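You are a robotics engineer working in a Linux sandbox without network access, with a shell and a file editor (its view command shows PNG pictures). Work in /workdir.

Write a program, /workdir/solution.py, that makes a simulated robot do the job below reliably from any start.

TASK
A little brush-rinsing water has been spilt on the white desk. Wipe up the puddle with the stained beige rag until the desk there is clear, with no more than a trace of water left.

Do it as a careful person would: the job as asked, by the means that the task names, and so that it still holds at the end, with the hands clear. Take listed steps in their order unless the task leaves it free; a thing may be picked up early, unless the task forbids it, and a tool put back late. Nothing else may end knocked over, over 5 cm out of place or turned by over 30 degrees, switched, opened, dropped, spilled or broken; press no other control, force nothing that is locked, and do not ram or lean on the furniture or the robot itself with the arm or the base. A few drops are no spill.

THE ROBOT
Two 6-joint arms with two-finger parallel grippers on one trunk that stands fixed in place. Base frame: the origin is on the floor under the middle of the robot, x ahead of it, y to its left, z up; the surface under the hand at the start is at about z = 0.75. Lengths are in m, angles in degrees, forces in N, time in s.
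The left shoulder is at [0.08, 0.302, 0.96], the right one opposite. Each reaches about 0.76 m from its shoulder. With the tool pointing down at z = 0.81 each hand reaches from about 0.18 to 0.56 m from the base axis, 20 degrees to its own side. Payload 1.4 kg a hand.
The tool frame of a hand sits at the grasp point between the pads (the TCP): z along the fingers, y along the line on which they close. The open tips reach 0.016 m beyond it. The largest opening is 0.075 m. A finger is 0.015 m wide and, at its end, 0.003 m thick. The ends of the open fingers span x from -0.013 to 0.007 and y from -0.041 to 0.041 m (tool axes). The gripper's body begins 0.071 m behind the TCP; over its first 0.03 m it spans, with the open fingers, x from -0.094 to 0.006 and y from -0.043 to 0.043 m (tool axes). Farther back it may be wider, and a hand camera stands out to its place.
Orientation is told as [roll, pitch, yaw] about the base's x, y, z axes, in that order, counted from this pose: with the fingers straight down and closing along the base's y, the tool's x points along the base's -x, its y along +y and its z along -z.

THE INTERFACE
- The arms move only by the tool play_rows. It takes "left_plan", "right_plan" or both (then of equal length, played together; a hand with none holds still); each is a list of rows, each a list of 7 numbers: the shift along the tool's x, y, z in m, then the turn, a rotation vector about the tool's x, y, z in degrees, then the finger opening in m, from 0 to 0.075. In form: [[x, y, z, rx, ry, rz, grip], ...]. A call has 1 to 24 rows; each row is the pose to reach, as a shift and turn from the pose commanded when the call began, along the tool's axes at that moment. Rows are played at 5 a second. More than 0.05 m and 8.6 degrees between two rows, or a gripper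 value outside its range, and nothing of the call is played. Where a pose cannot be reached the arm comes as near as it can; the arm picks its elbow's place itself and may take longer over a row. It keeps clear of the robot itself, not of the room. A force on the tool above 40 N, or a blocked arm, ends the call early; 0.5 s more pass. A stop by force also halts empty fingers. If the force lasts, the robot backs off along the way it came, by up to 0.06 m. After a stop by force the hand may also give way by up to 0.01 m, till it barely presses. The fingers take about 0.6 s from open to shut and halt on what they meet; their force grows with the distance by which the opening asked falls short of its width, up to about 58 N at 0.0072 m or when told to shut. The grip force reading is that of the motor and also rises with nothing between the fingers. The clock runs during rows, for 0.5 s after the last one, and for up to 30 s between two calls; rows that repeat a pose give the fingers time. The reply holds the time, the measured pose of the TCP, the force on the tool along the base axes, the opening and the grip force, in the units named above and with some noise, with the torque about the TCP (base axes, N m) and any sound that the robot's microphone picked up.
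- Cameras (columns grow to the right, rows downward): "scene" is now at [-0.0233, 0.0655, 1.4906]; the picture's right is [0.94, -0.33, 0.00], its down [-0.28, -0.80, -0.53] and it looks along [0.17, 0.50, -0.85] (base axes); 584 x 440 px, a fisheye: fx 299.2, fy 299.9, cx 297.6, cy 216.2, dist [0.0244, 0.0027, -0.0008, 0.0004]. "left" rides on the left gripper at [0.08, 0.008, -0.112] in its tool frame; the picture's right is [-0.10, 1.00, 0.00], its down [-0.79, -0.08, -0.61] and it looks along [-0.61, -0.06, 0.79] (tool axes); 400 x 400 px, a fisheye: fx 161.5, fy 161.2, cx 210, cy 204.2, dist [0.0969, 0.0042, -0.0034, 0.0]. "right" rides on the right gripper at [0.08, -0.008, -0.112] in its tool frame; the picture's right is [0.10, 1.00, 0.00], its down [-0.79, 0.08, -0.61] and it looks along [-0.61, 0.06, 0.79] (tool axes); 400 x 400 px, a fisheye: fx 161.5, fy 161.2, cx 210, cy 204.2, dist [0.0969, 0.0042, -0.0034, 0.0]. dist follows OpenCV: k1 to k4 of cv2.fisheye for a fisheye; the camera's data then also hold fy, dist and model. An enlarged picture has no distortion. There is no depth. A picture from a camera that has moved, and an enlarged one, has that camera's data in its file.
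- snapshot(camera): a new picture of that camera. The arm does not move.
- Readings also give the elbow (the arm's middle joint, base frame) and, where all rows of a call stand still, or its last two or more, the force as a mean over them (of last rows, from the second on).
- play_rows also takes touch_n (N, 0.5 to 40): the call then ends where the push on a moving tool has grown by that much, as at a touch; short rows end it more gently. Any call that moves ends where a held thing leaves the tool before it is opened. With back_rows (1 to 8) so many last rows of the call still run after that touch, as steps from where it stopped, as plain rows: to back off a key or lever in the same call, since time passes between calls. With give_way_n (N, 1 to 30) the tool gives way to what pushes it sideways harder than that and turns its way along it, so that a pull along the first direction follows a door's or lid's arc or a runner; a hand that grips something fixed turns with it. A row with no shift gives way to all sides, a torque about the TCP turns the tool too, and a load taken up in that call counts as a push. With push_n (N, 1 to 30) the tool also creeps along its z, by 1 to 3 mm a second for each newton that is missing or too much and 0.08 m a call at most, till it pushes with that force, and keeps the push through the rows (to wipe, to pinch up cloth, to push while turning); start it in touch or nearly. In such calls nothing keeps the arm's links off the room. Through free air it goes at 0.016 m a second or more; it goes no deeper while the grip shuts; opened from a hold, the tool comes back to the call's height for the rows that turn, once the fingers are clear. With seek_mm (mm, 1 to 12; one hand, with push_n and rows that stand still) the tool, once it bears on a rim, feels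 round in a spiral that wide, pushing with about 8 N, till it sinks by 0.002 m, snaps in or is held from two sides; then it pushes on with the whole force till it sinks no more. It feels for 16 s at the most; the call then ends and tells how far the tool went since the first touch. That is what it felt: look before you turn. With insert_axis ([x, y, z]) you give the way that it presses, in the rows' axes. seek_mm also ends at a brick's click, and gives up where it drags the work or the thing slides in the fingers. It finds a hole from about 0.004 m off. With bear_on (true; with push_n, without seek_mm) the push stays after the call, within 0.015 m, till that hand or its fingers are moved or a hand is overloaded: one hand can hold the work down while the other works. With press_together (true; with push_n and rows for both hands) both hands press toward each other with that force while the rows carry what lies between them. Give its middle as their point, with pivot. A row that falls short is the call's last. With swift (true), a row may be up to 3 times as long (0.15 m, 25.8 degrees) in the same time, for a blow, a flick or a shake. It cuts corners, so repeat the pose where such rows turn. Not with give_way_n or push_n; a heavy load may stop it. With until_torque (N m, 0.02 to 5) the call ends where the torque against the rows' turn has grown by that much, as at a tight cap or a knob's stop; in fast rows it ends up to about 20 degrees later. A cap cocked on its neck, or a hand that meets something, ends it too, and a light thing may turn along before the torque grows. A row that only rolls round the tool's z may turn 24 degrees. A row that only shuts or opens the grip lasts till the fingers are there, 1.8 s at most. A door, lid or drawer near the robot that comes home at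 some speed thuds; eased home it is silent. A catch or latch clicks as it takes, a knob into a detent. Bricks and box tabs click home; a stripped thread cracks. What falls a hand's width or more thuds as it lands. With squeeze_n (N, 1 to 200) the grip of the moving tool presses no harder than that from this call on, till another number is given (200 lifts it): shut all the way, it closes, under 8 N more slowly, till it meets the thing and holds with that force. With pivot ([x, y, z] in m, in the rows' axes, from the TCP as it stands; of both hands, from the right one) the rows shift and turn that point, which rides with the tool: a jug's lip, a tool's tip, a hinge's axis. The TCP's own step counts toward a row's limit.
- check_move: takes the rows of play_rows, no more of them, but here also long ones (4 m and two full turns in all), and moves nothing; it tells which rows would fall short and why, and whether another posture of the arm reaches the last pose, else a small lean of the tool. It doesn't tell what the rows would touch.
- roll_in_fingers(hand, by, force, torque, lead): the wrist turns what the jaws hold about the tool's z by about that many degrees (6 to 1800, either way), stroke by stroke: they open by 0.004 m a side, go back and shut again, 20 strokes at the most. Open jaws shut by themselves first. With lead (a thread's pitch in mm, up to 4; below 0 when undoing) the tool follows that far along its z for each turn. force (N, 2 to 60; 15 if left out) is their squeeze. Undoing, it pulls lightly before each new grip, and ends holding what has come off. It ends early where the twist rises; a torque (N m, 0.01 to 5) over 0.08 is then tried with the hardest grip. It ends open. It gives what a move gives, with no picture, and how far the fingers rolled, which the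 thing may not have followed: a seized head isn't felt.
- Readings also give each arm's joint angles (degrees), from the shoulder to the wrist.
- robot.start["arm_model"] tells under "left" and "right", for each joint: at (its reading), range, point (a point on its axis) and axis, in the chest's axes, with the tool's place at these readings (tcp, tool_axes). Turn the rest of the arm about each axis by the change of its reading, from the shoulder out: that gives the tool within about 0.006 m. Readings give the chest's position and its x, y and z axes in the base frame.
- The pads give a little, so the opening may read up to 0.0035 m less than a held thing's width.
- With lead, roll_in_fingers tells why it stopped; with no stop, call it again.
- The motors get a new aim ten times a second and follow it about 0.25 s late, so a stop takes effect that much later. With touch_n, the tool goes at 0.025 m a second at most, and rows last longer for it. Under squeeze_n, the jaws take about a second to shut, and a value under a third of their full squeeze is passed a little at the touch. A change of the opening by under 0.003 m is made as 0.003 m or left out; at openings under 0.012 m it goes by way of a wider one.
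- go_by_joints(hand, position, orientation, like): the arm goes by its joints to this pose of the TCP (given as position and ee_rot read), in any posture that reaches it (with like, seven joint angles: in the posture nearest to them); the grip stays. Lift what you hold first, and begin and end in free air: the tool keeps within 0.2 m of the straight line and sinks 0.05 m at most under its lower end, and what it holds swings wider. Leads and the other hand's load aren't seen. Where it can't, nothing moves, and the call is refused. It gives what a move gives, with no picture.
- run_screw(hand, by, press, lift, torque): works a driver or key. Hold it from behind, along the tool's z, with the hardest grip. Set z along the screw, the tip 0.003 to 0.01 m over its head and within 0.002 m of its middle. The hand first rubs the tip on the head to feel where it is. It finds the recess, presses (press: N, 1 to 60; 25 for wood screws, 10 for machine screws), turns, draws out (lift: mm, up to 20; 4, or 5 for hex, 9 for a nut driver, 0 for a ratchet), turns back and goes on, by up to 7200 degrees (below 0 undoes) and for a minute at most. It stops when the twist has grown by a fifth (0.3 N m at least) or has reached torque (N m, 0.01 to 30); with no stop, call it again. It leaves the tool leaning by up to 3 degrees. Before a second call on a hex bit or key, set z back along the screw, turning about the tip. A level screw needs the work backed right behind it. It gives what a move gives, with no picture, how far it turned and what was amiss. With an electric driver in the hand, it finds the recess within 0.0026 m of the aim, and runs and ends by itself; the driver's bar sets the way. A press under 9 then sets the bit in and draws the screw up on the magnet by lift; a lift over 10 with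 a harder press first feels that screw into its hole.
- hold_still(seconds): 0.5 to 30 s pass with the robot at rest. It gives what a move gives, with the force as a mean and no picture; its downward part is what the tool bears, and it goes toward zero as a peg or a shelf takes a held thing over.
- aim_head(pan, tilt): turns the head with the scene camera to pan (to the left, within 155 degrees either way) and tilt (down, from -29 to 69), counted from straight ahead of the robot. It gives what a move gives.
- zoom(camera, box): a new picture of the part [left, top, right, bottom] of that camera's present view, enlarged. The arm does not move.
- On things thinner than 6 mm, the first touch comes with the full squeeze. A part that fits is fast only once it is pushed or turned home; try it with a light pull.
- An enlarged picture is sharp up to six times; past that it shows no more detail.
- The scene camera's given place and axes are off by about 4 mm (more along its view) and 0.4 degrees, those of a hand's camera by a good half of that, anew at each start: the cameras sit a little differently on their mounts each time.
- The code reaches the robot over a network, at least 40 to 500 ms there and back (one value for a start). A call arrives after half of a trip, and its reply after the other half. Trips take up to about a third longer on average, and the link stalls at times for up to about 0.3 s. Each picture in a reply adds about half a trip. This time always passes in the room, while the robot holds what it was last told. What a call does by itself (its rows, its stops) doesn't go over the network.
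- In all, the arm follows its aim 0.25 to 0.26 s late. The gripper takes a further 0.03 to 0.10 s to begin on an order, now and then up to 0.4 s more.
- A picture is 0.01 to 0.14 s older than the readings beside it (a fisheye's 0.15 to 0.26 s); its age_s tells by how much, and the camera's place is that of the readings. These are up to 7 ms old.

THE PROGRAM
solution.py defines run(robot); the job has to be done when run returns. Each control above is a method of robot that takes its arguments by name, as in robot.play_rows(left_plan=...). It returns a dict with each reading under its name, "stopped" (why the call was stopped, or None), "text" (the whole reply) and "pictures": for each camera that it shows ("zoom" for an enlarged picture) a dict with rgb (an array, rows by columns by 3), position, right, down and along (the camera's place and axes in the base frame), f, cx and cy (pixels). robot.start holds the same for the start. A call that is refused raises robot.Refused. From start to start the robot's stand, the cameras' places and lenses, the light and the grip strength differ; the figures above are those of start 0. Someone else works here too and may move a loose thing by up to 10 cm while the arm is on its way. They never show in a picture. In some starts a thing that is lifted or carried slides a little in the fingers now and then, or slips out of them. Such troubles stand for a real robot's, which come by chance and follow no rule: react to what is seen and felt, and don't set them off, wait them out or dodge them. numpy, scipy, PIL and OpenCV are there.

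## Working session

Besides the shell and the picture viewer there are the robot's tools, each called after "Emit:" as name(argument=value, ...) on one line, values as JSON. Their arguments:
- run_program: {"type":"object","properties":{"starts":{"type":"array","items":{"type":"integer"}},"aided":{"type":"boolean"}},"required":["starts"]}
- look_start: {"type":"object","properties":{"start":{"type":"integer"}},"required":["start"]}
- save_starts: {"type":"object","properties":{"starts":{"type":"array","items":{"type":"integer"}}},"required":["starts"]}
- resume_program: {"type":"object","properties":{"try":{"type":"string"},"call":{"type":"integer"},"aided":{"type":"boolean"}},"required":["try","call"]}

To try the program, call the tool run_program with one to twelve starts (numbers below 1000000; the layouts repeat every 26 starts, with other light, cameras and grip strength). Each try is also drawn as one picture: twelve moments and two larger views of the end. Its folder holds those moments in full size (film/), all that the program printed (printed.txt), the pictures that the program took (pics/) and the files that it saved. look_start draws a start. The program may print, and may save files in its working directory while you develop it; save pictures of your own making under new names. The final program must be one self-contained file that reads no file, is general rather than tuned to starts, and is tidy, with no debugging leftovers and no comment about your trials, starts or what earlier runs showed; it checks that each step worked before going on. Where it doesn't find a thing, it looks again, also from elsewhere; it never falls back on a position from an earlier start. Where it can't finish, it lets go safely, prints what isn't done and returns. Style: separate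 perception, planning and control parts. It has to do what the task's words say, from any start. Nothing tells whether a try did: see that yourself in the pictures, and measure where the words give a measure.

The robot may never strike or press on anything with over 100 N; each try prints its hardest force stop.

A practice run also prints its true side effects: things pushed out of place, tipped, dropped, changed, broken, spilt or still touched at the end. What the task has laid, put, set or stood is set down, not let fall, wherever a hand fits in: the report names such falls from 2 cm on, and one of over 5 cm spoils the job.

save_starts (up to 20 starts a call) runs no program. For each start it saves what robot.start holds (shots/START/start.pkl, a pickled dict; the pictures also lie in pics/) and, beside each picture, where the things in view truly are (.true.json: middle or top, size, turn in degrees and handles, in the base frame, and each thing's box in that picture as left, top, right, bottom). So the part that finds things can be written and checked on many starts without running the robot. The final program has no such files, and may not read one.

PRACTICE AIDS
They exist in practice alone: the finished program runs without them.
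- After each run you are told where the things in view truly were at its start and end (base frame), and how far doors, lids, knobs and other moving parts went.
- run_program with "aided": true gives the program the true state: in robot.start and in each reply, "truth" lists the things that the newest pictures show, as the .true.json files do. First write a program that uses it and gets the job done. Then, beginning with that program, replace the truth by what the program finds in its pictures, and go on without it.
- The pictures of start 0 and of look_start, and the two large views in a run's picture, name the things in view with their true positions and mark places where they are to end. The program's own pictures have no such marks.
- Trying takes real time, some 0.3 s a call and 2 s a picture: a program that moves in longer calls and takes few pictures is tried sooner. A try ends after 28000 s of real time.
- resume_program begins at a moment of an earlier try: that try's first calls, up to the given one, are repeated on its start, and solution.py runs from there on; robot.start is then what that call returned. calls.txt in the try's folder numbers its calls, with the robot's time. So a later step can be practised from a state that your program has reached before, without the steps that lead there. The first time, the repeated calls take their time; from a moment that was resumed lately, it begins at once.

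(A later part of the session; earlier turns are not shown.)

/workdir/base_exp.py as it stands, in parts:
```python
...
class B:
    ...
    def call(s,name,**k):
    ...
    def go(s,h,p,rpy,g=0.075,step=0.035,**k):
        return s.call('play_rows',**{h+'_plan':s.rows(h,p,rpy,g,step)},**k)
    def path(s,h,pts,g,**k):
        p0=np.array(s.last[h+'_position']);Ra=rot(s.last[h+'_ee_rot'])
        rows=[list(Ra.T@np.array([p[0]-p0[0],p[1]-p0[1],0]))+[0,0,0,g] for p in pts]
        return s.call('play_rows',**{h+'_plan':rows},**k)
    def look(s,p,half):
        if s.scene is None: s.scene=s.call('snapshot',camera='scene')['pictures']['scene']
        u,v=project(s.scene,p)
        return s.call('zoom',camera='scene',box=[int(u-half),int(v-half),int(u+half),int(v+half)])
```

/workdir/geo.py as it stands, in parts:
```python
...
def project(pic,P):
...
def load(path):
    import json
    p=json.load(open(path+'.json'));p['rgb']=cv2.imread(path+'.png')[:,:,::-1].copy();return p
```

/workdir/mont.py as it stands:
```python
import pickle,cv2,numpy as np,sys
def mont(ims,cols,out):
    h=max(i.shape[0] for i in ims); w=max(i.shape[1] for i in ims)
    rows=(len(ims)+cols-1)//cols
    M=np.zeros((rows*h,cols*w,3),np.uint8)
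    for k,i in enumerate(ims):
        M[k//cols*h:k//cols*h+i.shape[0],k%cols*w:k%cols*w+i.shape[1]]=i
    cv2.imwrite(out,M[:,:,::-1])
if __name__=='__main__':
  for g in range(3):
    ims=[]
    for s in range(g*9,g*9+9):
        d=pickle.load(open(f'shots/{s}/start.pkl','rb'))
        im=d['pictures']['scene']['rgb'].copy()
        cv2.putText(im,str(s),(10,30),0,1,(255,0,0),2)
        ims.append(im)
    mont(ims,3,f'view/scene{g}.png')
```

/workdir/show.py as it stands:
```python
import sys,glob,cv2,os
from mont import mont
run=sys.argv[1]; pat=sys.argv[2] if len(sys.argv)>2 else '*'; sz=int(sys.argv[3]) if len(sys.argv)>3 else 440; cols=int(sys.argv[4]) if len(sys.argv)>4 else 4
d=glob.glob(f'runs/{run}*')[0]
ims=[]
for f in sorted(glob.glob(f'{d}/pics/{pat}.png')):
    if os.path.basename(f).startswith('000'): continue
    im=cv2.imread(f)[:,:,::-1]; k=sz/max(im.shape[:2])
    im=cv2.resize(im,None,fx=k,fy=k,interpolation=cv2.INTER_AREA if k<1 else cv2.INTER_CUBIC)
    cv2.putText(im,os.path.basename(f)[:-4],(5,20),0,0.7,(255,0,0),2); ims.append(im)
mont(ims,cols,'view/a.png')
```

View /workdir/view/a.png

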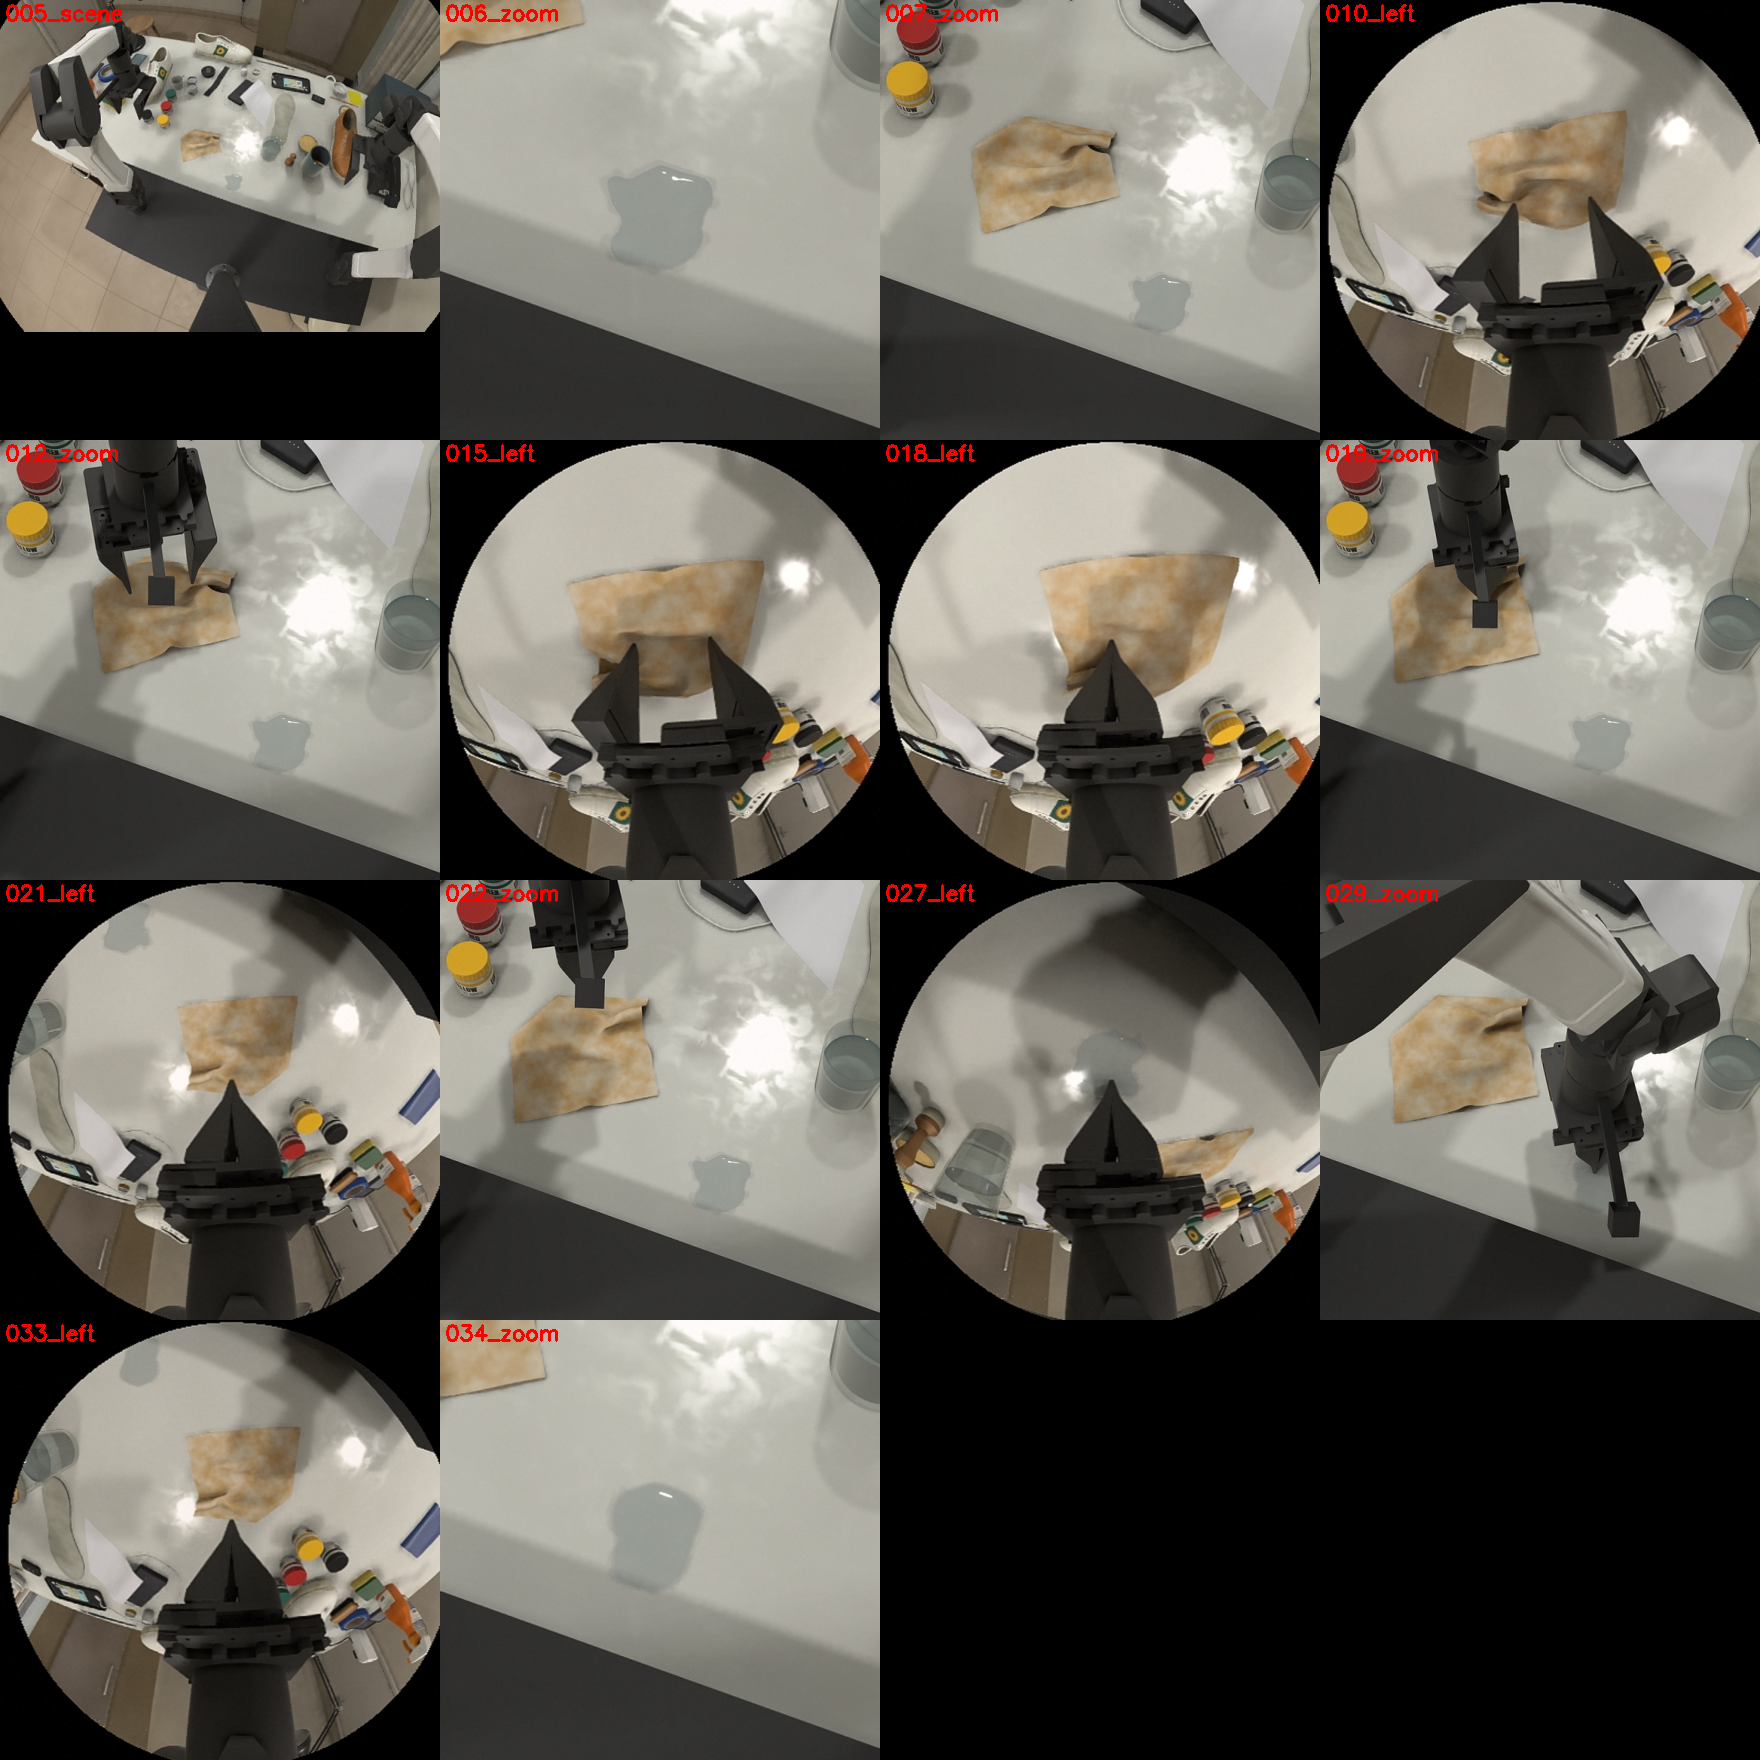

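```bash
cd /workdir; grep truth runs/004_start1/printed.txt | cut -c1-400 | uniq; python3 -c "
import cv2
im=cv2.imread('runs/004_start1/pics/021_left.png')
im=cv2.resize(im,None,fx=4,fy=4,interpolation=cv2.INTER_CUBIC)
from geo import *
L=load('runs/004_start1/pics/021_left')
P=[[0.428, 0.212, 0.754], [0.324, 0.162, 0.752], [0.246, 0.286, 0.751],[0.336, 0.332, 0.752],[0.384,0.396,0.795],[0.386,0.472,0.795],[0.447,0.416,0.795],[0.51,0.428,0.795],[0.396,-0.013,0.835],[0.259,0.075,0.75],[0.582, -0.027, 0.752],[0.643, 0.16, 0.766]]
for p in P:
    u,v=project(L,p)*4+1.5
    cv2.circle(im,(int(u),int(v)),5,(0,0,255),-1)
cv2.imwrite('view/a.png',im)
"
```

```text
    truth {'name': 'stained rag', 'centre': [0.359, 0.234, 0.757], 'corners': [[0.352, 0.149, 0.751], [0.423, 0.179, 0.753], [0.352, 0.312, 0.755], [0.266, 0.263, 0.751]], 'top_z': 0.776, 'own_corners': [[0.423, 0.179, 0.753], [0.352, 0.149, 0.751], [0.266, 0.263, 0.751], [0.362, 0.272, 0.751]], 'lies_open': 0.71}
    truth {'name': 'stained rag', 'centre': [0.358, 0.235, 0.754], 'corners': [[0.34, 0.144, 0.752], [0.437, 0.189, 0.763], [0.352, 0.312, 0.755], [0.262, 0.267, 0.751]], 'top_z': 0.773, 'own_corners': [[0.437, 0.189, 0.763], [0.34, 0.144, 0.752], [0.262, 0.267, 0.751], [0.364, 0.273, 0.751]], 'lies_open': 0.8}
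    truth {'name': 'stained rag', 'centre': [0.345, 0.255, 0.754], 'corners': [[0.326, 0.162, 0.752], [0.428, 0.213, 0.761], [0.336, 0.331, 0.752], [0.247, 0.286, 0.751]], 'top_z': 0.775, 'own_corners': [[0.428, 0.213, 0.761], [0.326, 0.162, 0.752], [0.247, 0.286, 0.751], [0.354, 0.291, 0.751]], 'lies_open': 0.83}
    truth {'name': 'stained rag', 'centre': [0.345, 0.255, 0.754], 'corners': [[0.324, 0.162, 0.752], [0.428, 0.212, 0.754], [0.336, 0.332, 0.752], [0.246, 0.286, 0.751]], 'top_z': 0.774, 'own_corners': [[0.428, 0.212, 0.754], [0.324, 0.162, 0.752], [0.246, 0.286, 0.751], [0.354, 0.292, 0.751]], 'lies_open': 0.85}
```

View /workdir/view/a.png

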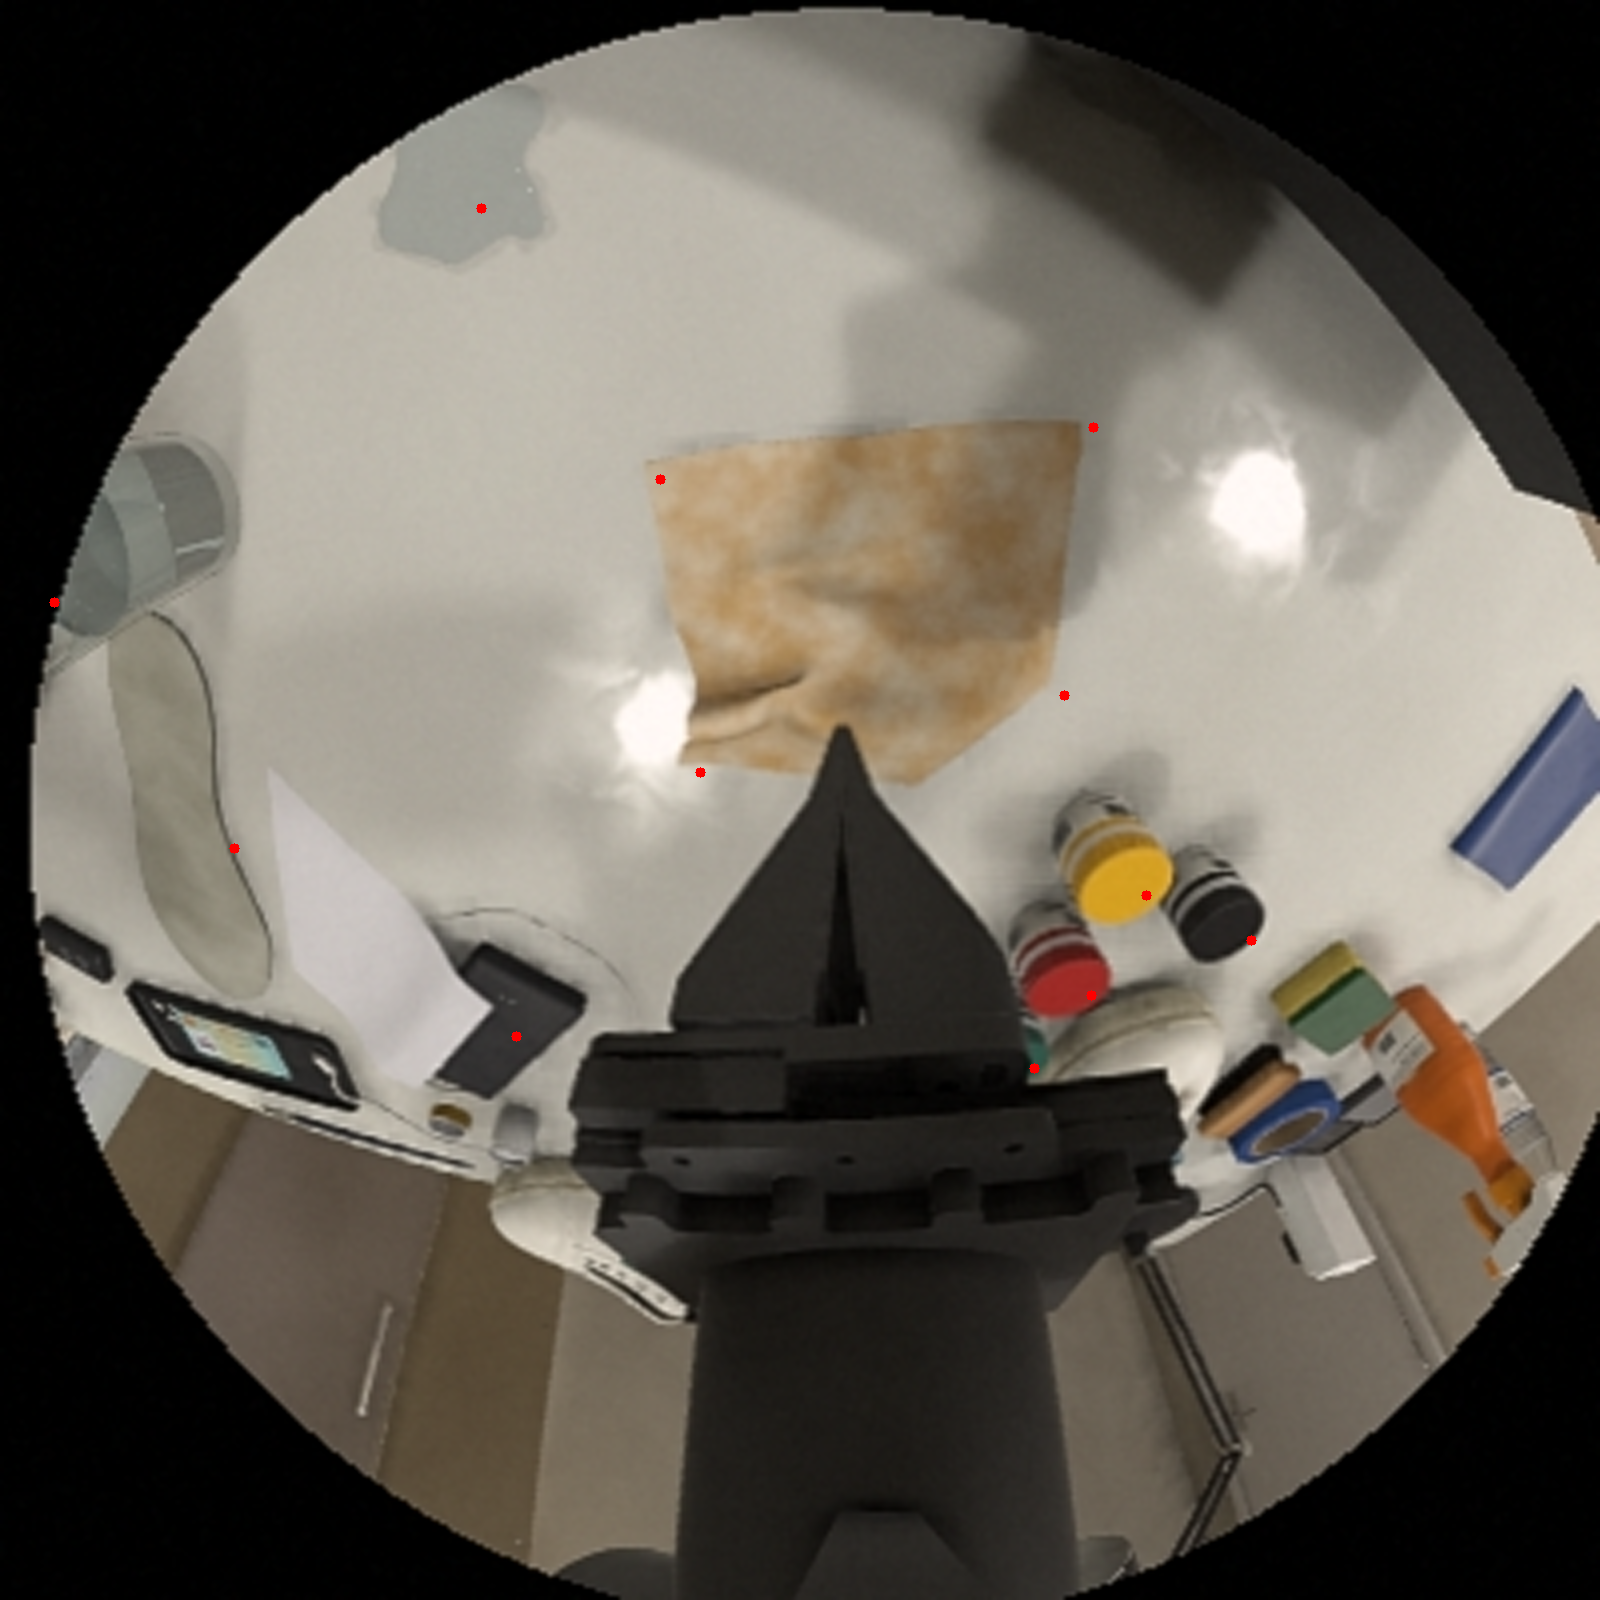

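```bash
cd /workdir; python3 -c "
from geo import *
from scipy.optimize import least_squares
from scipy.spatial.transform import Rotation as Rot
L=load('runs/004_start1/pics/021_left')
P=np.array([[0.428, 0.212, 0.754], [0.324, 0.162, 0.752], [0.246, 0.286, 0.751],[0.336, 0.332, 0.752],[0.384,0.396,0.795],[0.386,0.472,0.795],[0.447,0.416,0.795],[0.259,0.075,0.75],[0.643, 0.16, 0.766]])
U=(np.array([[682,763],[646,462],[1081,424],[1050,685],[1123,881],[1223,928],[1066,984],[460,180],[495,1020]])-1.5)/4
def cam(x):
    R=Rot.from_rotvec(x[:3]).as_matrix();p=dict(L)
    for k in ['right','down','along']:p[k]=R@np.array(L[k])
    p['position']=np.array(L['position'])+x[3:];return p
r=least_squares(lambda x:(project(cam(x),P)-U).ravel(),np.zeros(6),loss='soft_l1')
print(np.degrees(r.x[:3]),r.x[3:],r.fun.round(1))
c,s=np.cos(np.radians(30)),np.sin(np.radians(30))
print('roll about tool x',np.degrees(r.x[:3])@[c,s,0])
"
cat base_exp.py - > solution.py <<'E'
def run(robot):
    b=B(robot)
    Y=30
    b.go('left',[0.355,0.235,0.775],[0,0,Y],g=0.06,step=0.01)
    for F in [10]:
        b.call('play_rows',left_plan=[[0,0,0,0,0,0,0.06]]*10,push_n=F)
        b.call('snapshot',camera='left')
        b.call('play_rows',left_plan=[[0,0,0,0,0,0,g] for g in [0.055,0.05,0.045,0.04,0.035]],push_n=F)
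        b.call('snapshot',camera='left')
        b.call('play_rows',left_plan=[[0,0,0,0,0,0,g] for g in [0.03,0.025,0.02,0.015]],push_n=F)
        b.call('snapshot',camera='left')
        b.call('play_rows',left_plan=[[0,0,0,0,0,0,g] for g in [0.0,0,0]],push_n=F)
        b.call('snapshot',camera='left')
        b.go('left',[0.355,0.235,0.88],[0,0,Y],g=0.0,step=0.02)
        b.call('snapshot',camera='left')
        b.look([0.32,0.16,0.75],80)
E
```

```text
[ 2.84436491 -1.39514028  1.71593274] [-0.00301405 -0.00654265 -0.00333382] [-0.1 -0.6 -0.5  0.7  0.8 -0.6 -1.   0.4  0.   0.8  0.1 -0.1  0.1 -0.9
  0.4  0.  -0.   0.3]
roll about tool x 1.7657221332875148
```

Emit:
resume_program(try="runs/004_start1", call=8, aided=true)

```text
start 1: the program ran to its end; ended at 26 s after 13 calls; force stops 0; side effects: rag is still touched; rag was laid on the spill, not wiped over it; picture: runs/005_start1/film.png
truly, at the start (base frame, m): stained rag middle [0.359, 0.234, 0.757], its own corners [[0.423, 0.179, 0.753], [0.352, 0.149, 0.751], [0.266, 0.263, 0.751], [0.362, 0.272, 0.751]], 71% lying open; yellow jar cap middle [0.384, 0.396, 0.789], turned -90.0 degrees; yellow paint jar middle [0.384, 0.396, 0.771], turned -90.0 degrees; black jar cap middle [0.386, 0.472, 0.789], turned -90.0 degrees; black paint jar middle [0.386, 0.472, 0.771], turned -90.0 degrees; red jar cap middle [0.447, 0.416, 0.789], turned -90.0 degrees; rinsing cup middle [0.396, -0.013, 0.793], turned 180.0 degrees; red paint jar middle [0.447, 0.416, 0.771], turned -90.0 degrees; yellow paint brush middle [0.384, -0.169, 0.837], turned -178.0 degrees; red paint brush middle [0.385, -0.182, 0.838], turned 179.0 degrees; wax dauber middle [0.392, -0.092, 0.785], turned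 180.0 degrees; green jar cap middle [0.51, 0.428, 0.789], turned -90.0 degrees; green paint jar middle [0.51, 0.428, 0.771], turned -90.0 degrees; brush pot middle [0.405, -0.175, 0.8], turned 180.0 degrees; white paint jar middle [0.574, 0.362, 0.771], turned -90.0 degrees; open wax tin middle [0.49, -0.145, 0.76], turned 180.0 degrees
truly, at the end (base frame, m): stained rag middle [0.344, 0.239, 0.802], its own corners [[0.355, 0.216, 0.767], [0.318, 0.207, 0.779], [0.293, 0.231, 0.754], [0.379, 0.253, 0.751]], 25% lying open; yellow jar cap middle [0.384, 0.396, 0.789], turned -90.0 degrees; yellow paint jar middle [0.384, 0.396, 0.771], turned -90.0 degrees; red paint brush middle [0.385, -0.182, 0.838], turned 179.0 degrees; red jar cap middle [0.447, 0.416, 0.789], turned -90.0 degrees; red paint jar middle [0.447, 0.416, 0.771], turned -90.0 degrees; black jar cap middle [0.386, 0.472, 0.789], turned -90.0 degrees; black paint jar middle [0.386, 0.472, 0.771], turned -90.0 degrees; brush pot middle [0.405, -0.175, 0.8], turned 180.0 degrees; green jar cap middle [0.51, 0.428, 0.789], turned -90.0 degrees; green paint jar middle [0.51, 0.428, 0.771], turned -90.0 degrees; rinsing cup middle [0.396, -0.013, 0.793], turned 180.0 degrees; white paint jar middle [0.574, 0.362, 0.771], turned -90.0 degrees; wax dauber middle [0.392, -0.092, 0.785], turned 180.0 degrees; mixing cup middle [0.585, 0.438, 0.773], turned 180.0 degrees; power bank middle [0.643, 0.16, 0.758], turned 162.0 degrees
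napshot {'camera': 'left'}
    taken
    truth {'name': 'stained rag', 'centre': [0.353, 0.242, 0.754], 'corners': [[0.333, 0.15, 0.752], [0.432, 0.199, 0.764], [0.346, 0.318, 0.752], [0.256, 0.274, 0.751]], 'top_z': 0.774, 'own_corners': [[0.432, 0.199, 0.764], [0.333, 0.15, 0.752], [0.256, 0.274, 0.751], [0.363, 0.278, 0.751]], 'lies_open': 0.83}
# 8 play_rows {'push_n': 10}
    time_s: 22.1
    left_position: [0.3605, 0.2276, 0.7659]
    left_ee_rot: [-2.1, 0.4, 29.9]
    left_force: [-2.6, 0.0, 13.8]
    left_mean force: [-2.71, 0.68, 12.99]
    left_torque: [-0.02, -0.02, -0.01]
    left_width: 0.0015
    left_gripper_force: 56.0
    left_joint angles: [7.5, 32.0, 0.0, 116.7, 30.3, 88.0, 37.5]
# 9 snapshot {'camera': 'left'}
    taken
    truth {'name': 'stained rag', 'centre': [0.353, 0.241, 0.754], 'corners': [[0.332, 0.153, 0.752], [0.428, 0.198, 0.769], [0.345, 0.315, 0.755], [0.258, 0.269, 0.751]], 'top_z': 0.771, 'own_corners': [[0.428, 0.198, 0.769], [0.332, 0.153, 0.752], [0.258, 0.269, 0.751], [0.363, 0.277, 0.751]], 'lies_open': 0.78}
# 10 play_rows {}
    time_s: 24.6
    left_position: [0.3466, 0.2382, 0.8562]
    left_ee_rot: [2.8, 1.0, 30.1]
    left_force: [0.1, 0.7, -1.7]
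    left_torque: [-0.09, -0.04, -0.01]
    left_width: 0.0015
    left_gripper_force: 55.8
    left_joint angles: [7.8, 20.3, 0.0, 109.8, 52.4, 91.6, 37.9]
# 11 snapshot {'camera': 'left'}
    taken
    truth {'name': 'stained rag', 'centre': [0.344, 0.239, 0.801], 'corners': [[0.32, 0.204, 0.78], [0.404, 0.238, 0.8], [0.402, 0.269, 0.785], [0.285, 0.242, 0.825]], 'top_z': 0.849, 'own_corners': [[0.356, 0.216, 0.767], [0.32, 0.204, 0.78], [0.295, 0.228, 0.753], [0.379, 0.253, 0.751]], 'lies_open': 0.26}
# 12 snapshot {'camera': 'scene'}
    taken
    truth {'name': 'stained rag', 'centre': [0.344, 0.239, 0.801], 'corners': [[0.319, 0.207, 0.779], [0.404, 0.239, 0.8], [0.402, 0.269, 0.785], [0.286, 0.244, 0.825]], 'top_z': 0.849, 'own_corners': [[0.355, 0.217, 0.767], [0.319, 0.207, 0.779], [0.295, 0.231, 0.753], [0.379, 0.253, 0.751]], 'lies_open': 0.25}
# 13 zoom {'camera': 'scene', 'box': [208, 131, 368, 291]}
    3.47 times; it has an f, cx and cy of its own
    truth {'name': 'stained rag', 'centre': [0.344, 0.239, 0.801], 'corners': [[0.32, 0.206, 0.779], [0.404, 0.238, 0.8], [0.402, 0.269, 0.785], [0.286, 0.243, 0.825]], 'top_z': 0.849, 'own_corners': [[0.355, 0.216, 0.767], [0.32, 0.206, 0.779], [0.295, 0.229, 0.753], [0.379, 0.253, 0.751]], 'lies_open': 0.26}
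```

```bash
cd /workdir; python3 show.py 005 '*' 560 3; grep -v -e truth -e joint runs/005_start1/printed.txt | head -60
```

```text
# 1 play_rows {}
    time_s: 12.1
    left_position: [0.3542, 0.2351, 0.7752]
    left_ee_rot: [0.4, 0.3, 30.1]
    left_force: [-0.8, 1.3, 2.4]
    left_torque: [-0.01, 0.05, -0.04]
    left_width: 0.0601
    left_gripper_force: 0.1
# 2 play_rows {'push_n': 10}
    time_s: 14.9
    left_position: [0.3541, 0.2349, 0.7676]
    left_ee_rot: [0.3, 0.3, 30.1]
    left_force: [-2.9, 1.8, 12.0]
    left_mean force: [-2.4, 1.09, 9.26]
    left_torque: [-0.1, -0.18, 0.05]
    left_width: 0.0598
    left_gripper_force: 0.1
# 3 snapshot {'camera': 'left'}
    taken
# 4 play_rows {'push_n': 10}
    time_s: 17.5
    left_position: [0.3578, 0.2306, 0.7662]
    left_ee_rot: [-1.2, 0.4, 29.9]
    left_force: [-3.1, 0.3, 12.0]
    left_mean force: [-1.76, 1.07, 11.86]
    left_torque: [-0.13, -0.11, 0.02]
    left_width: 0.0339
    left_gripper_force: 0.0
# 5 snapshot {'camera': 'left'}
    taken
# 6 play_rows {'push_n': 10}
    time_s: 19.6
    left_position: [0.3605, 0.2282, 0.7662]
    left_ee_rot: [-2.2, 0.4, 30.0]
    left_force: [-1.3, -0.3, 12.5]
    left_mean force: [-2.58, 0.59, 12.51]
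    left_torque: [-0.01, -0.09, 0.01]
    left_width: 0.0136
    left_gripper_force: 0.4
# 7 snapshot {'camera': 'left'}
    taken
# 8 play_rows {'push_n': 10}
    time_s: 22.1
    left_position: [0.3605, 0.2276, 0.7659]
    left_ee_rot: [-2.1, 0.4, 29.9]
    left_force: [-2.6, 0.0, 13.8]
    left_mean force: [-2.71, 0.68, 12.99]
    left_torque: [-0.02, -0.02, -0.01]
    left_width: 0.0015
    left_gripper_force: 56.0
# 9 snapshot {'camera': 'left'}
    taken
# 10 play_rows {}
    time_s: 24.6
    left_position: [0.3466, 0.2382, 0.8562]
    left_ee_rot: [2.8, 1.0, 30.1]
    left_force: [0.1, 0.7, -1.7]
    left_torque: [-0.09, -0.04, -0.01]
    left_width: 0.0015
    left_gripper_force: 55.8
```

View /workdir/view/a.png

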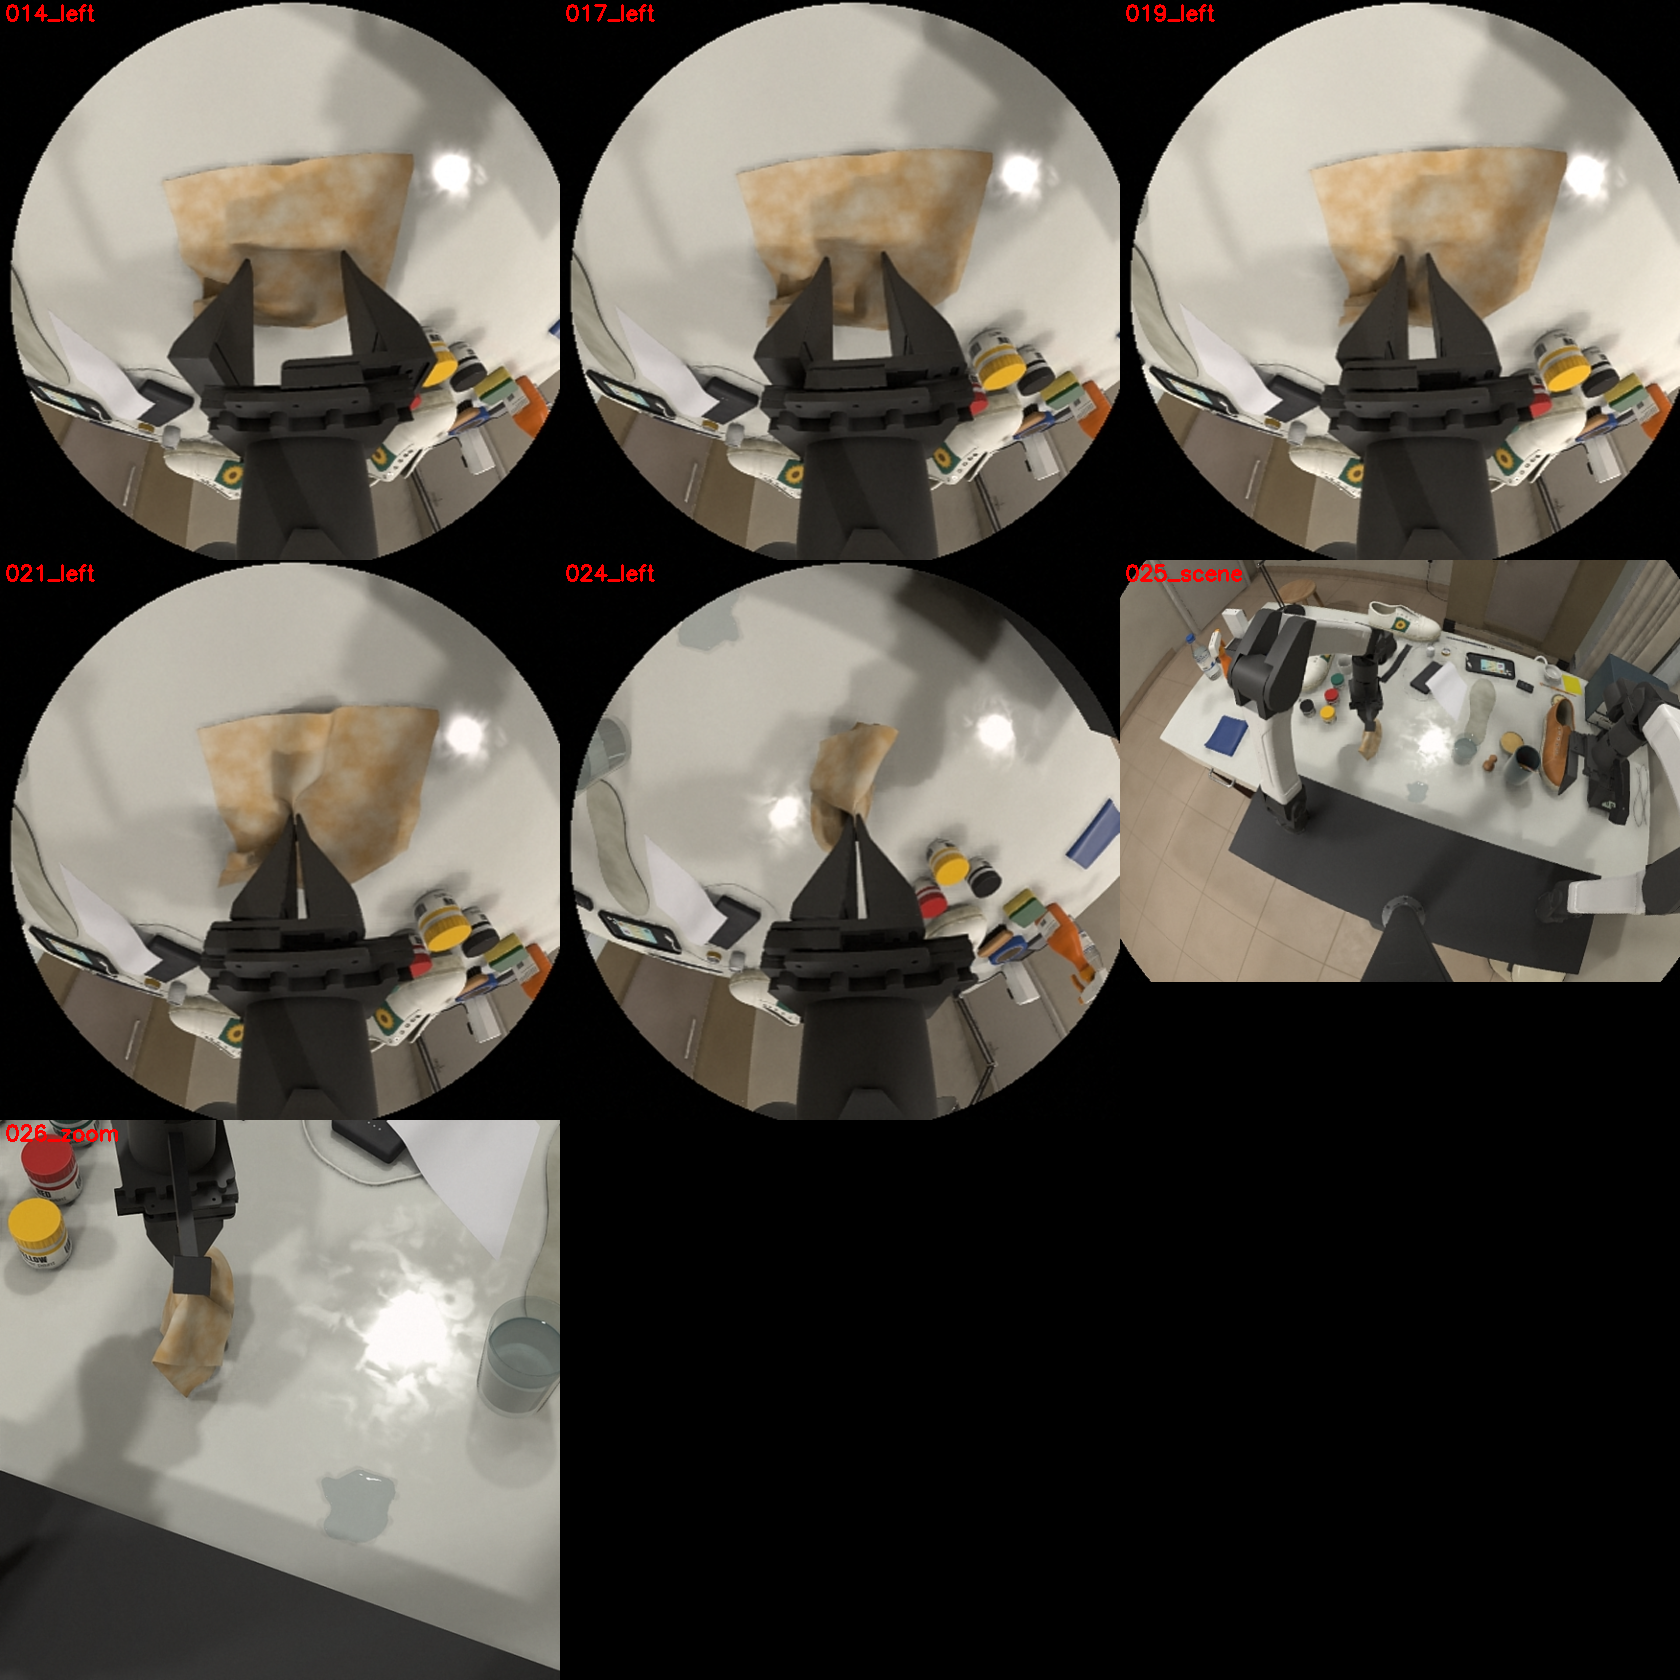

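```bash
cd /workdir; cat runs/005_start1/calls.txt; cat base_exp.py - > solution.py <<'E'
def run(robot):
    b=B(robot)
    Y=30
    c=np.array([0.259,0.075])
    b.go('left',[0.355,0.235,0.89],[0,0,Y],g=0.0,step=0.02)
    b.go('left',[0.259,0.06,0.89],[0,0,Y],g=0.0,step=0.02)
    b.go('left',[0.259,0.075,0.78],[0,0,Y],g=0.0,step=0.015)
    b.call('play_rows',left_plan=[[0,0,0,0,0,0,0.0]]*8,push_n=5)
    b.call('snapshot',camera='left')
    b.look([0.32,0.16,0.75],80)
    pts=[c+0.025*np.array([np.cos(a),np.sin(a)]) for a in np.arange(1,23)*np.pi/5.5]+[c,c]
    b.path('left',pts,0,push_n=5)
    b.call('snapshot',camera='left')
    b.look([0.32,0.16,0.75],80)
    b.go('left',[0.259,0.075,0.90],[0,0,Y],g=0.0,step=0.02)
    b.go('left',[0.355,0.235,0.89],[0,0,Y],g=0.0,step=0.02)
    b.call('snapshot',camera='left')
    b.look([0.259,0.075,0.75],45)
    b.look([0.32,0.16,0.75],80)
E
```

```text
1 2.3 s play_rows
2 3.8 s play_rows
3 5.4 s aim_head
4 5.7 s snapshot
5 6.3 s zoom
6 6.8 s zoom
7 9.2 s play_rows
8 10.7 s play_rows
9 12.1 s play_rows
10 14.9 s play_rows
11 15.3 s snapshot
12 17.5 s play_rows
13 17.8 s snapshot
14 19.6 s play_rows
15 19.9 s snapshot
16 22.1 s play_rows
17 22.4 s snapshot
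18 24.6 s play_rows
19 24.9 s snapshot
20 25.4 s snapshot
21 25.9 s zoom
```

Emit:
resume_program(try="runs/005_start1", call=18, aided=true)

```text
start 1: the program ran to its end; ended at 47 s after 15 calls; force stops 0; side effects: rag is still touched; picture: runs/006_start1/film.png
truly, at the start (base frame, m): stained rag middle [0.359, 0.234, 0.757], its own corners [[0.423, 0.179, 0.753], [0.352, 0.149, 0.751], [0.266, 0.263, 0.751], [0.362, 0.272, 0.751]], 71% lying open; yellow jar cap middle [0.384, 0.396, 0.789], turned -90.0 degrees; yellow paint jar middle [0.384, 0.396, 0.771], turned -90.0 degrees; black jar cap middle [0.386, 0.472, 0.789], turned -90.0 degrees; black paint jar middle [0.386, 0.472, 0.771], turned -90.0 degrees; red jar cap middle [0.447, 0.416, 0.789], turned -90.0 degrees; rinsing cup middle [0.396, -0.013, 0.793], turned 180.0 degrees; red paint jar middle [0.447, 0.416, 0.771], turned -90.0 degrees; yellow paint brush middle [0.384, -0.169, 0.837], turned -178.0 degrees; red paint brush middle [0.385, -0.182, 0.838], turned 179.0 degrees; wax dauber middle [0.392, -0.092, 0.785], turned 180.0 degrees; green jar cap middle [0.51, 0.428, 0.789], turned -90.0 degrees; green paint jar middle [0.51, 0.428, 0.771], turned -90.0 degrees; brush pot middle [0.405, -0.175, 0.8], turned 180.0 degrees; white paint jar middle [0.574, 0.362, 0.771], turned -90.0 degrees; open wax tin middle [0.49, -0.145, 0.76], turned 180.0 degrees
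truly, at the end (base frame, m): stained rag middle [0.355, 0.232, 0.84], its own corners [[0.358, 0.215, 0.806], [0.336, 0.211, 0.813], [0.325, 0.207, 0.791], [0.396, 0.247, 0.783]], 22% lying open; red paint brush middle [0.385, -0.182, 0.838], turned 179.0 degrees; yellow jar cap middle [0.384, 0.396, 0.789], turned -90.0 degrees; yellow paint jar middle [0.384, 0.396, 0.771], turned -90.0 degrees; red jar cap middle [0.447, 0.416, 0.789], turned -90.0 degrees; red paint jar middle [0.447, 0.416, 0.771], turned -90.0 degrees; brush pot middle [0.405, -0.175, 0.8], turned 180.0 degrees; black jar cap middle [0.386, 0.472, 0.789], turned -90.0 degrees; green jar cap middle [0.51, 0.428, 0.789], turned -90.0 degrees; black paint jar middle [0.386, 0.472, 0.771], turned -90.0 degrees; rinsing cup middle [0.396, -0.013, 0.793], turned 180.0 degrees; green paint jar middle [0.51, 0.428, 0.771], turned -90.0 degrees; white paint jar middle [0.574, 0.362, 0.771], turned -90.0 degrees; wax dauber middle [0.392, -0.092, 0.785], turned 180.0 degrees; power bank middle [0.643, 0.16, 0.758], turned 162.0 degrees; mixing cup middle [0.585, 0.438, 0.773], turned 180.0 degrees
truly, parts that move: kitchen scale tare button slides from 0 (shut) to 2 (open) mm: -0 at the start, -0 to -0 on the way, -0 at the end
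e': [0.278, 0.078, 0.756], 'corners': [[0.24, 0.025, 0.751], [0.32, 0.072, 0.751], [0.334, 0.122, 0.755], [0.212, 0.079, 0.765]], 'top_z': 0.773, 'own_corners': [[0.289, 0.04, 0.751], [0.24, 0.025, 0.751], [0.226, 0.054, 0.752], [0.315, 0.081, 0.751]], 'lies_open': 0.32}
# 10 zoom {'camera': 'scene', 'box': [208, 131, 368, 291]}
    3.47 times; it has an f, cx and cy of its own
    truth {'name': 'stained rag', 'centre': [0.278, 0.078, 0.756], 'corners': [[0.24, 0.025, 0.751], [0.32, 0.072, 0.751], [0.334, 0.122, 0.755], [0.212, 0.079, 0.765]], 'top_z': 0.773, 'own_corners': [[0.289, 0.04, 0.751], [0.24, 0.025, 0.751], [0.226, 0.054, 0.752], [0.315, 0.081, 0.751]], 'lies_open': 0.32}
# 11 play_rows {}
    time_s: 42.5
    left_position: [0.2415, 0.0859, 0.8773]
    left_ee_rot: [6.3, 2.2, 29.4]
    left_force: [2.2, -0.8, -3.1]
    left_torque: [-0.06, -0.09, 0.05]
    left_width: 0.0015
    left_gripper_force: 55.8
    left_joint angles: [41.2, 15.1, 0.0, 112.2, 59.4, 90.0, 70.5]
# 12 play_rows {}
    time_s: 45.3
    left_position: [0.3544, 0.2319, 0.8966]
    left_ee_rot: [-0.4, -0.6, 29.9]
    left_force: [0.9, -0.7, -0.7]
    left_torque: [0.08, 0.0, 0.04]
    left_width: 0.0015
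    left_gripper_force: 55.8
    left_joint angles: [7.9, 15.9, 0.0, 105.5, 57.9, 90.0, 37.8]
# 13 snapshot {'camera': 'left'}
    taken
    truth {'name': 'stained rag', 'centre': [0.355, 0.231, 0.84], 'corners': [[0.302, 0.216, 0.855], [0.41, 0.221, 0.841], [0.412, 0.251, 0.824], [0.298, 0.229, 0.853]], 'top_z': 0.888, 'own_corners': [[0.358, 0.215, 0.806], [0.336, 0.211, 0.813], [0.326, 0.205, 0.792], [0.395, 0.244, 0.782]], 'lies_open': 0.22}
# 14 zoom {'camera': 'scene', 'box': [265, 197, 355, 287]}
    6.32 times; it has an f, cx and cy of its own
    truth {'name': 'stained rag', 'centre': [0.355, 0.231, 0.84], 'corners': [[0.301, 0.218, 0.856], [0.409, 0.223, 0.84], [0.413, 0.254, 0.825], [0.298, 0.231, 0.854]], 'top_z': 0.888, 'own_corners': [[0.358, 0.215, 0.806], [0.334, 0.21, 0.813], [0.323, 0.207, 0.792], [0.398, 0.246, 0.783]], 'lies_open': 0.21}
# 15 zoom {'camera': 'scene', 'box': [208, 131, 368, 291]}
    3.47 times; it has an f, cx and cy of its own
    truth {'name': 'stained rag', 'centre': [0.355, 0.231, 0.84], 'corners': [[0.301, 0.218, 0.856], [0.409, 0.223, 0.839], [0.413, 0.255, 0.826], [0.298, 0.231, 0.854]], 'top_z': 0.888, 'own_corners': [[0.357, 0.215, 0.806], [0.334, 0.209, 0.813], [0.322, 0.207, 0.792], [0.398, 0.247, 0.783]], 'lies_open': 0.22}
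```

```bash
cd /workdir; python3 show.py 006 '*' 560 3; grep -v -e truth -e joint runs/006_start1/printed.txt | head -70
```

```text
# 1 play_rows {}
    time_s: 25.8
    left_position: [0.3543, 0.2348, 0.89]
    left_ee_rot: [0.9, -0.2, 30.1]
    left_force: [-2.2, 1.1, -2.3]
    left_torque: [-0.01, -0.07, 0.0]
    left_width: 0.0015
    left_gripper_force: 56.3
# 2 play_rows {}
    time_s: 28.7
    left_position: [0.2591, 0.0609, 0.8943]
    left_ee_rot: [-0.9, -0.4, 30.1]
    left_force: [-1.6, 3.3, 0.5]
    left_torque: [-0.03, 0.04, -0.05]
    left_width: 0.0015
    left_gripper_force: 56.2
# 3 play_rows {}
    time_s: 31.1
    left_position: [0.2628, 0.0712, 0.7825]
    left_ee_rot: [-0.2, -0.1, 29.8]
    left_force: [0.0, -0.2, 1.5]
    left_torque: [0.02, 0.04, 0.08]
    left_width: 0.0015
    left_gripper_force: 56.0
# 4 play_rows {'push_n': 5}
    time_s: 33.6
    left_position: [0.2633, 0.0704, 0.771]
    left_ee_rot: [-0.4, -0.1, 29.7]
    left_force: [-1.6, 0.0, 7.4]
    left_mean force: [-1.35, 0.36, 5.29]
    left_torque: [0.07, 0.02, 0.0]
    left_width: 0.0015
    left_gripper_force: 56.0
# 5 snapshot {'camera': 'left'}
    taken
# 6 snapshot {'camera': 'scene'}
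    taken
# 7 zoom {'camera': 'scene', 'box': [208, 131, 368, 291]}
    3.47 times; it has an f, cx and cy of its own
# 8 play_rows {'push_n': 5}
    time_s: 39.2
    left_position: [0.2659, 0.0753, 0.771]
    left_ee_rot: [-5.7, -2.0, 30.9]
    left_force: [4.1, 2.8, 13.9]
    left_torque: [0.06, 0.04, -0.03]
    left_width: 0.0015
    left_gripper_force: 56.3
    left hand out of reach, approached as far as the arm can: row 16 (row 16: the arm would meet the robot's body; short by 0.008 m and 0.0 degrees)
# 9 snapshot {'camera': 'left'}
    taken
# 10 zoom {'camera': 'scene', 'box': [208, 131, 368, 291]}
    3.47 times; it has an f, cx and cy of its own
# 11 play_rows {}
    time_s: 42.5
    left_position: [0.2415, 0.0859, 0.8773]
    left_ee_rot: [6.3, 2.2, 29.4]
    left_force: [2.2, -0.8, -3.1]
    left_torque: [-0.06, -0.09, 0.05]
    left_width: 0.0015
    left_gripper_force: 55.8
# 12 play_rows {}
    time_s: 45.3
    left_position: [0.3544, 0.2319, 0.8966]
    left_ee_rot: [-0.4, -0.6, 29.9]
    left_force: [0.9, -0.7, -0.7]
    left_torque: [0.08, 0.0, 0.04]
    left_width: 0.0015
    left_gripper_force: 55.8
# 13 snapshot {'camera': 'left'}
    taken
```

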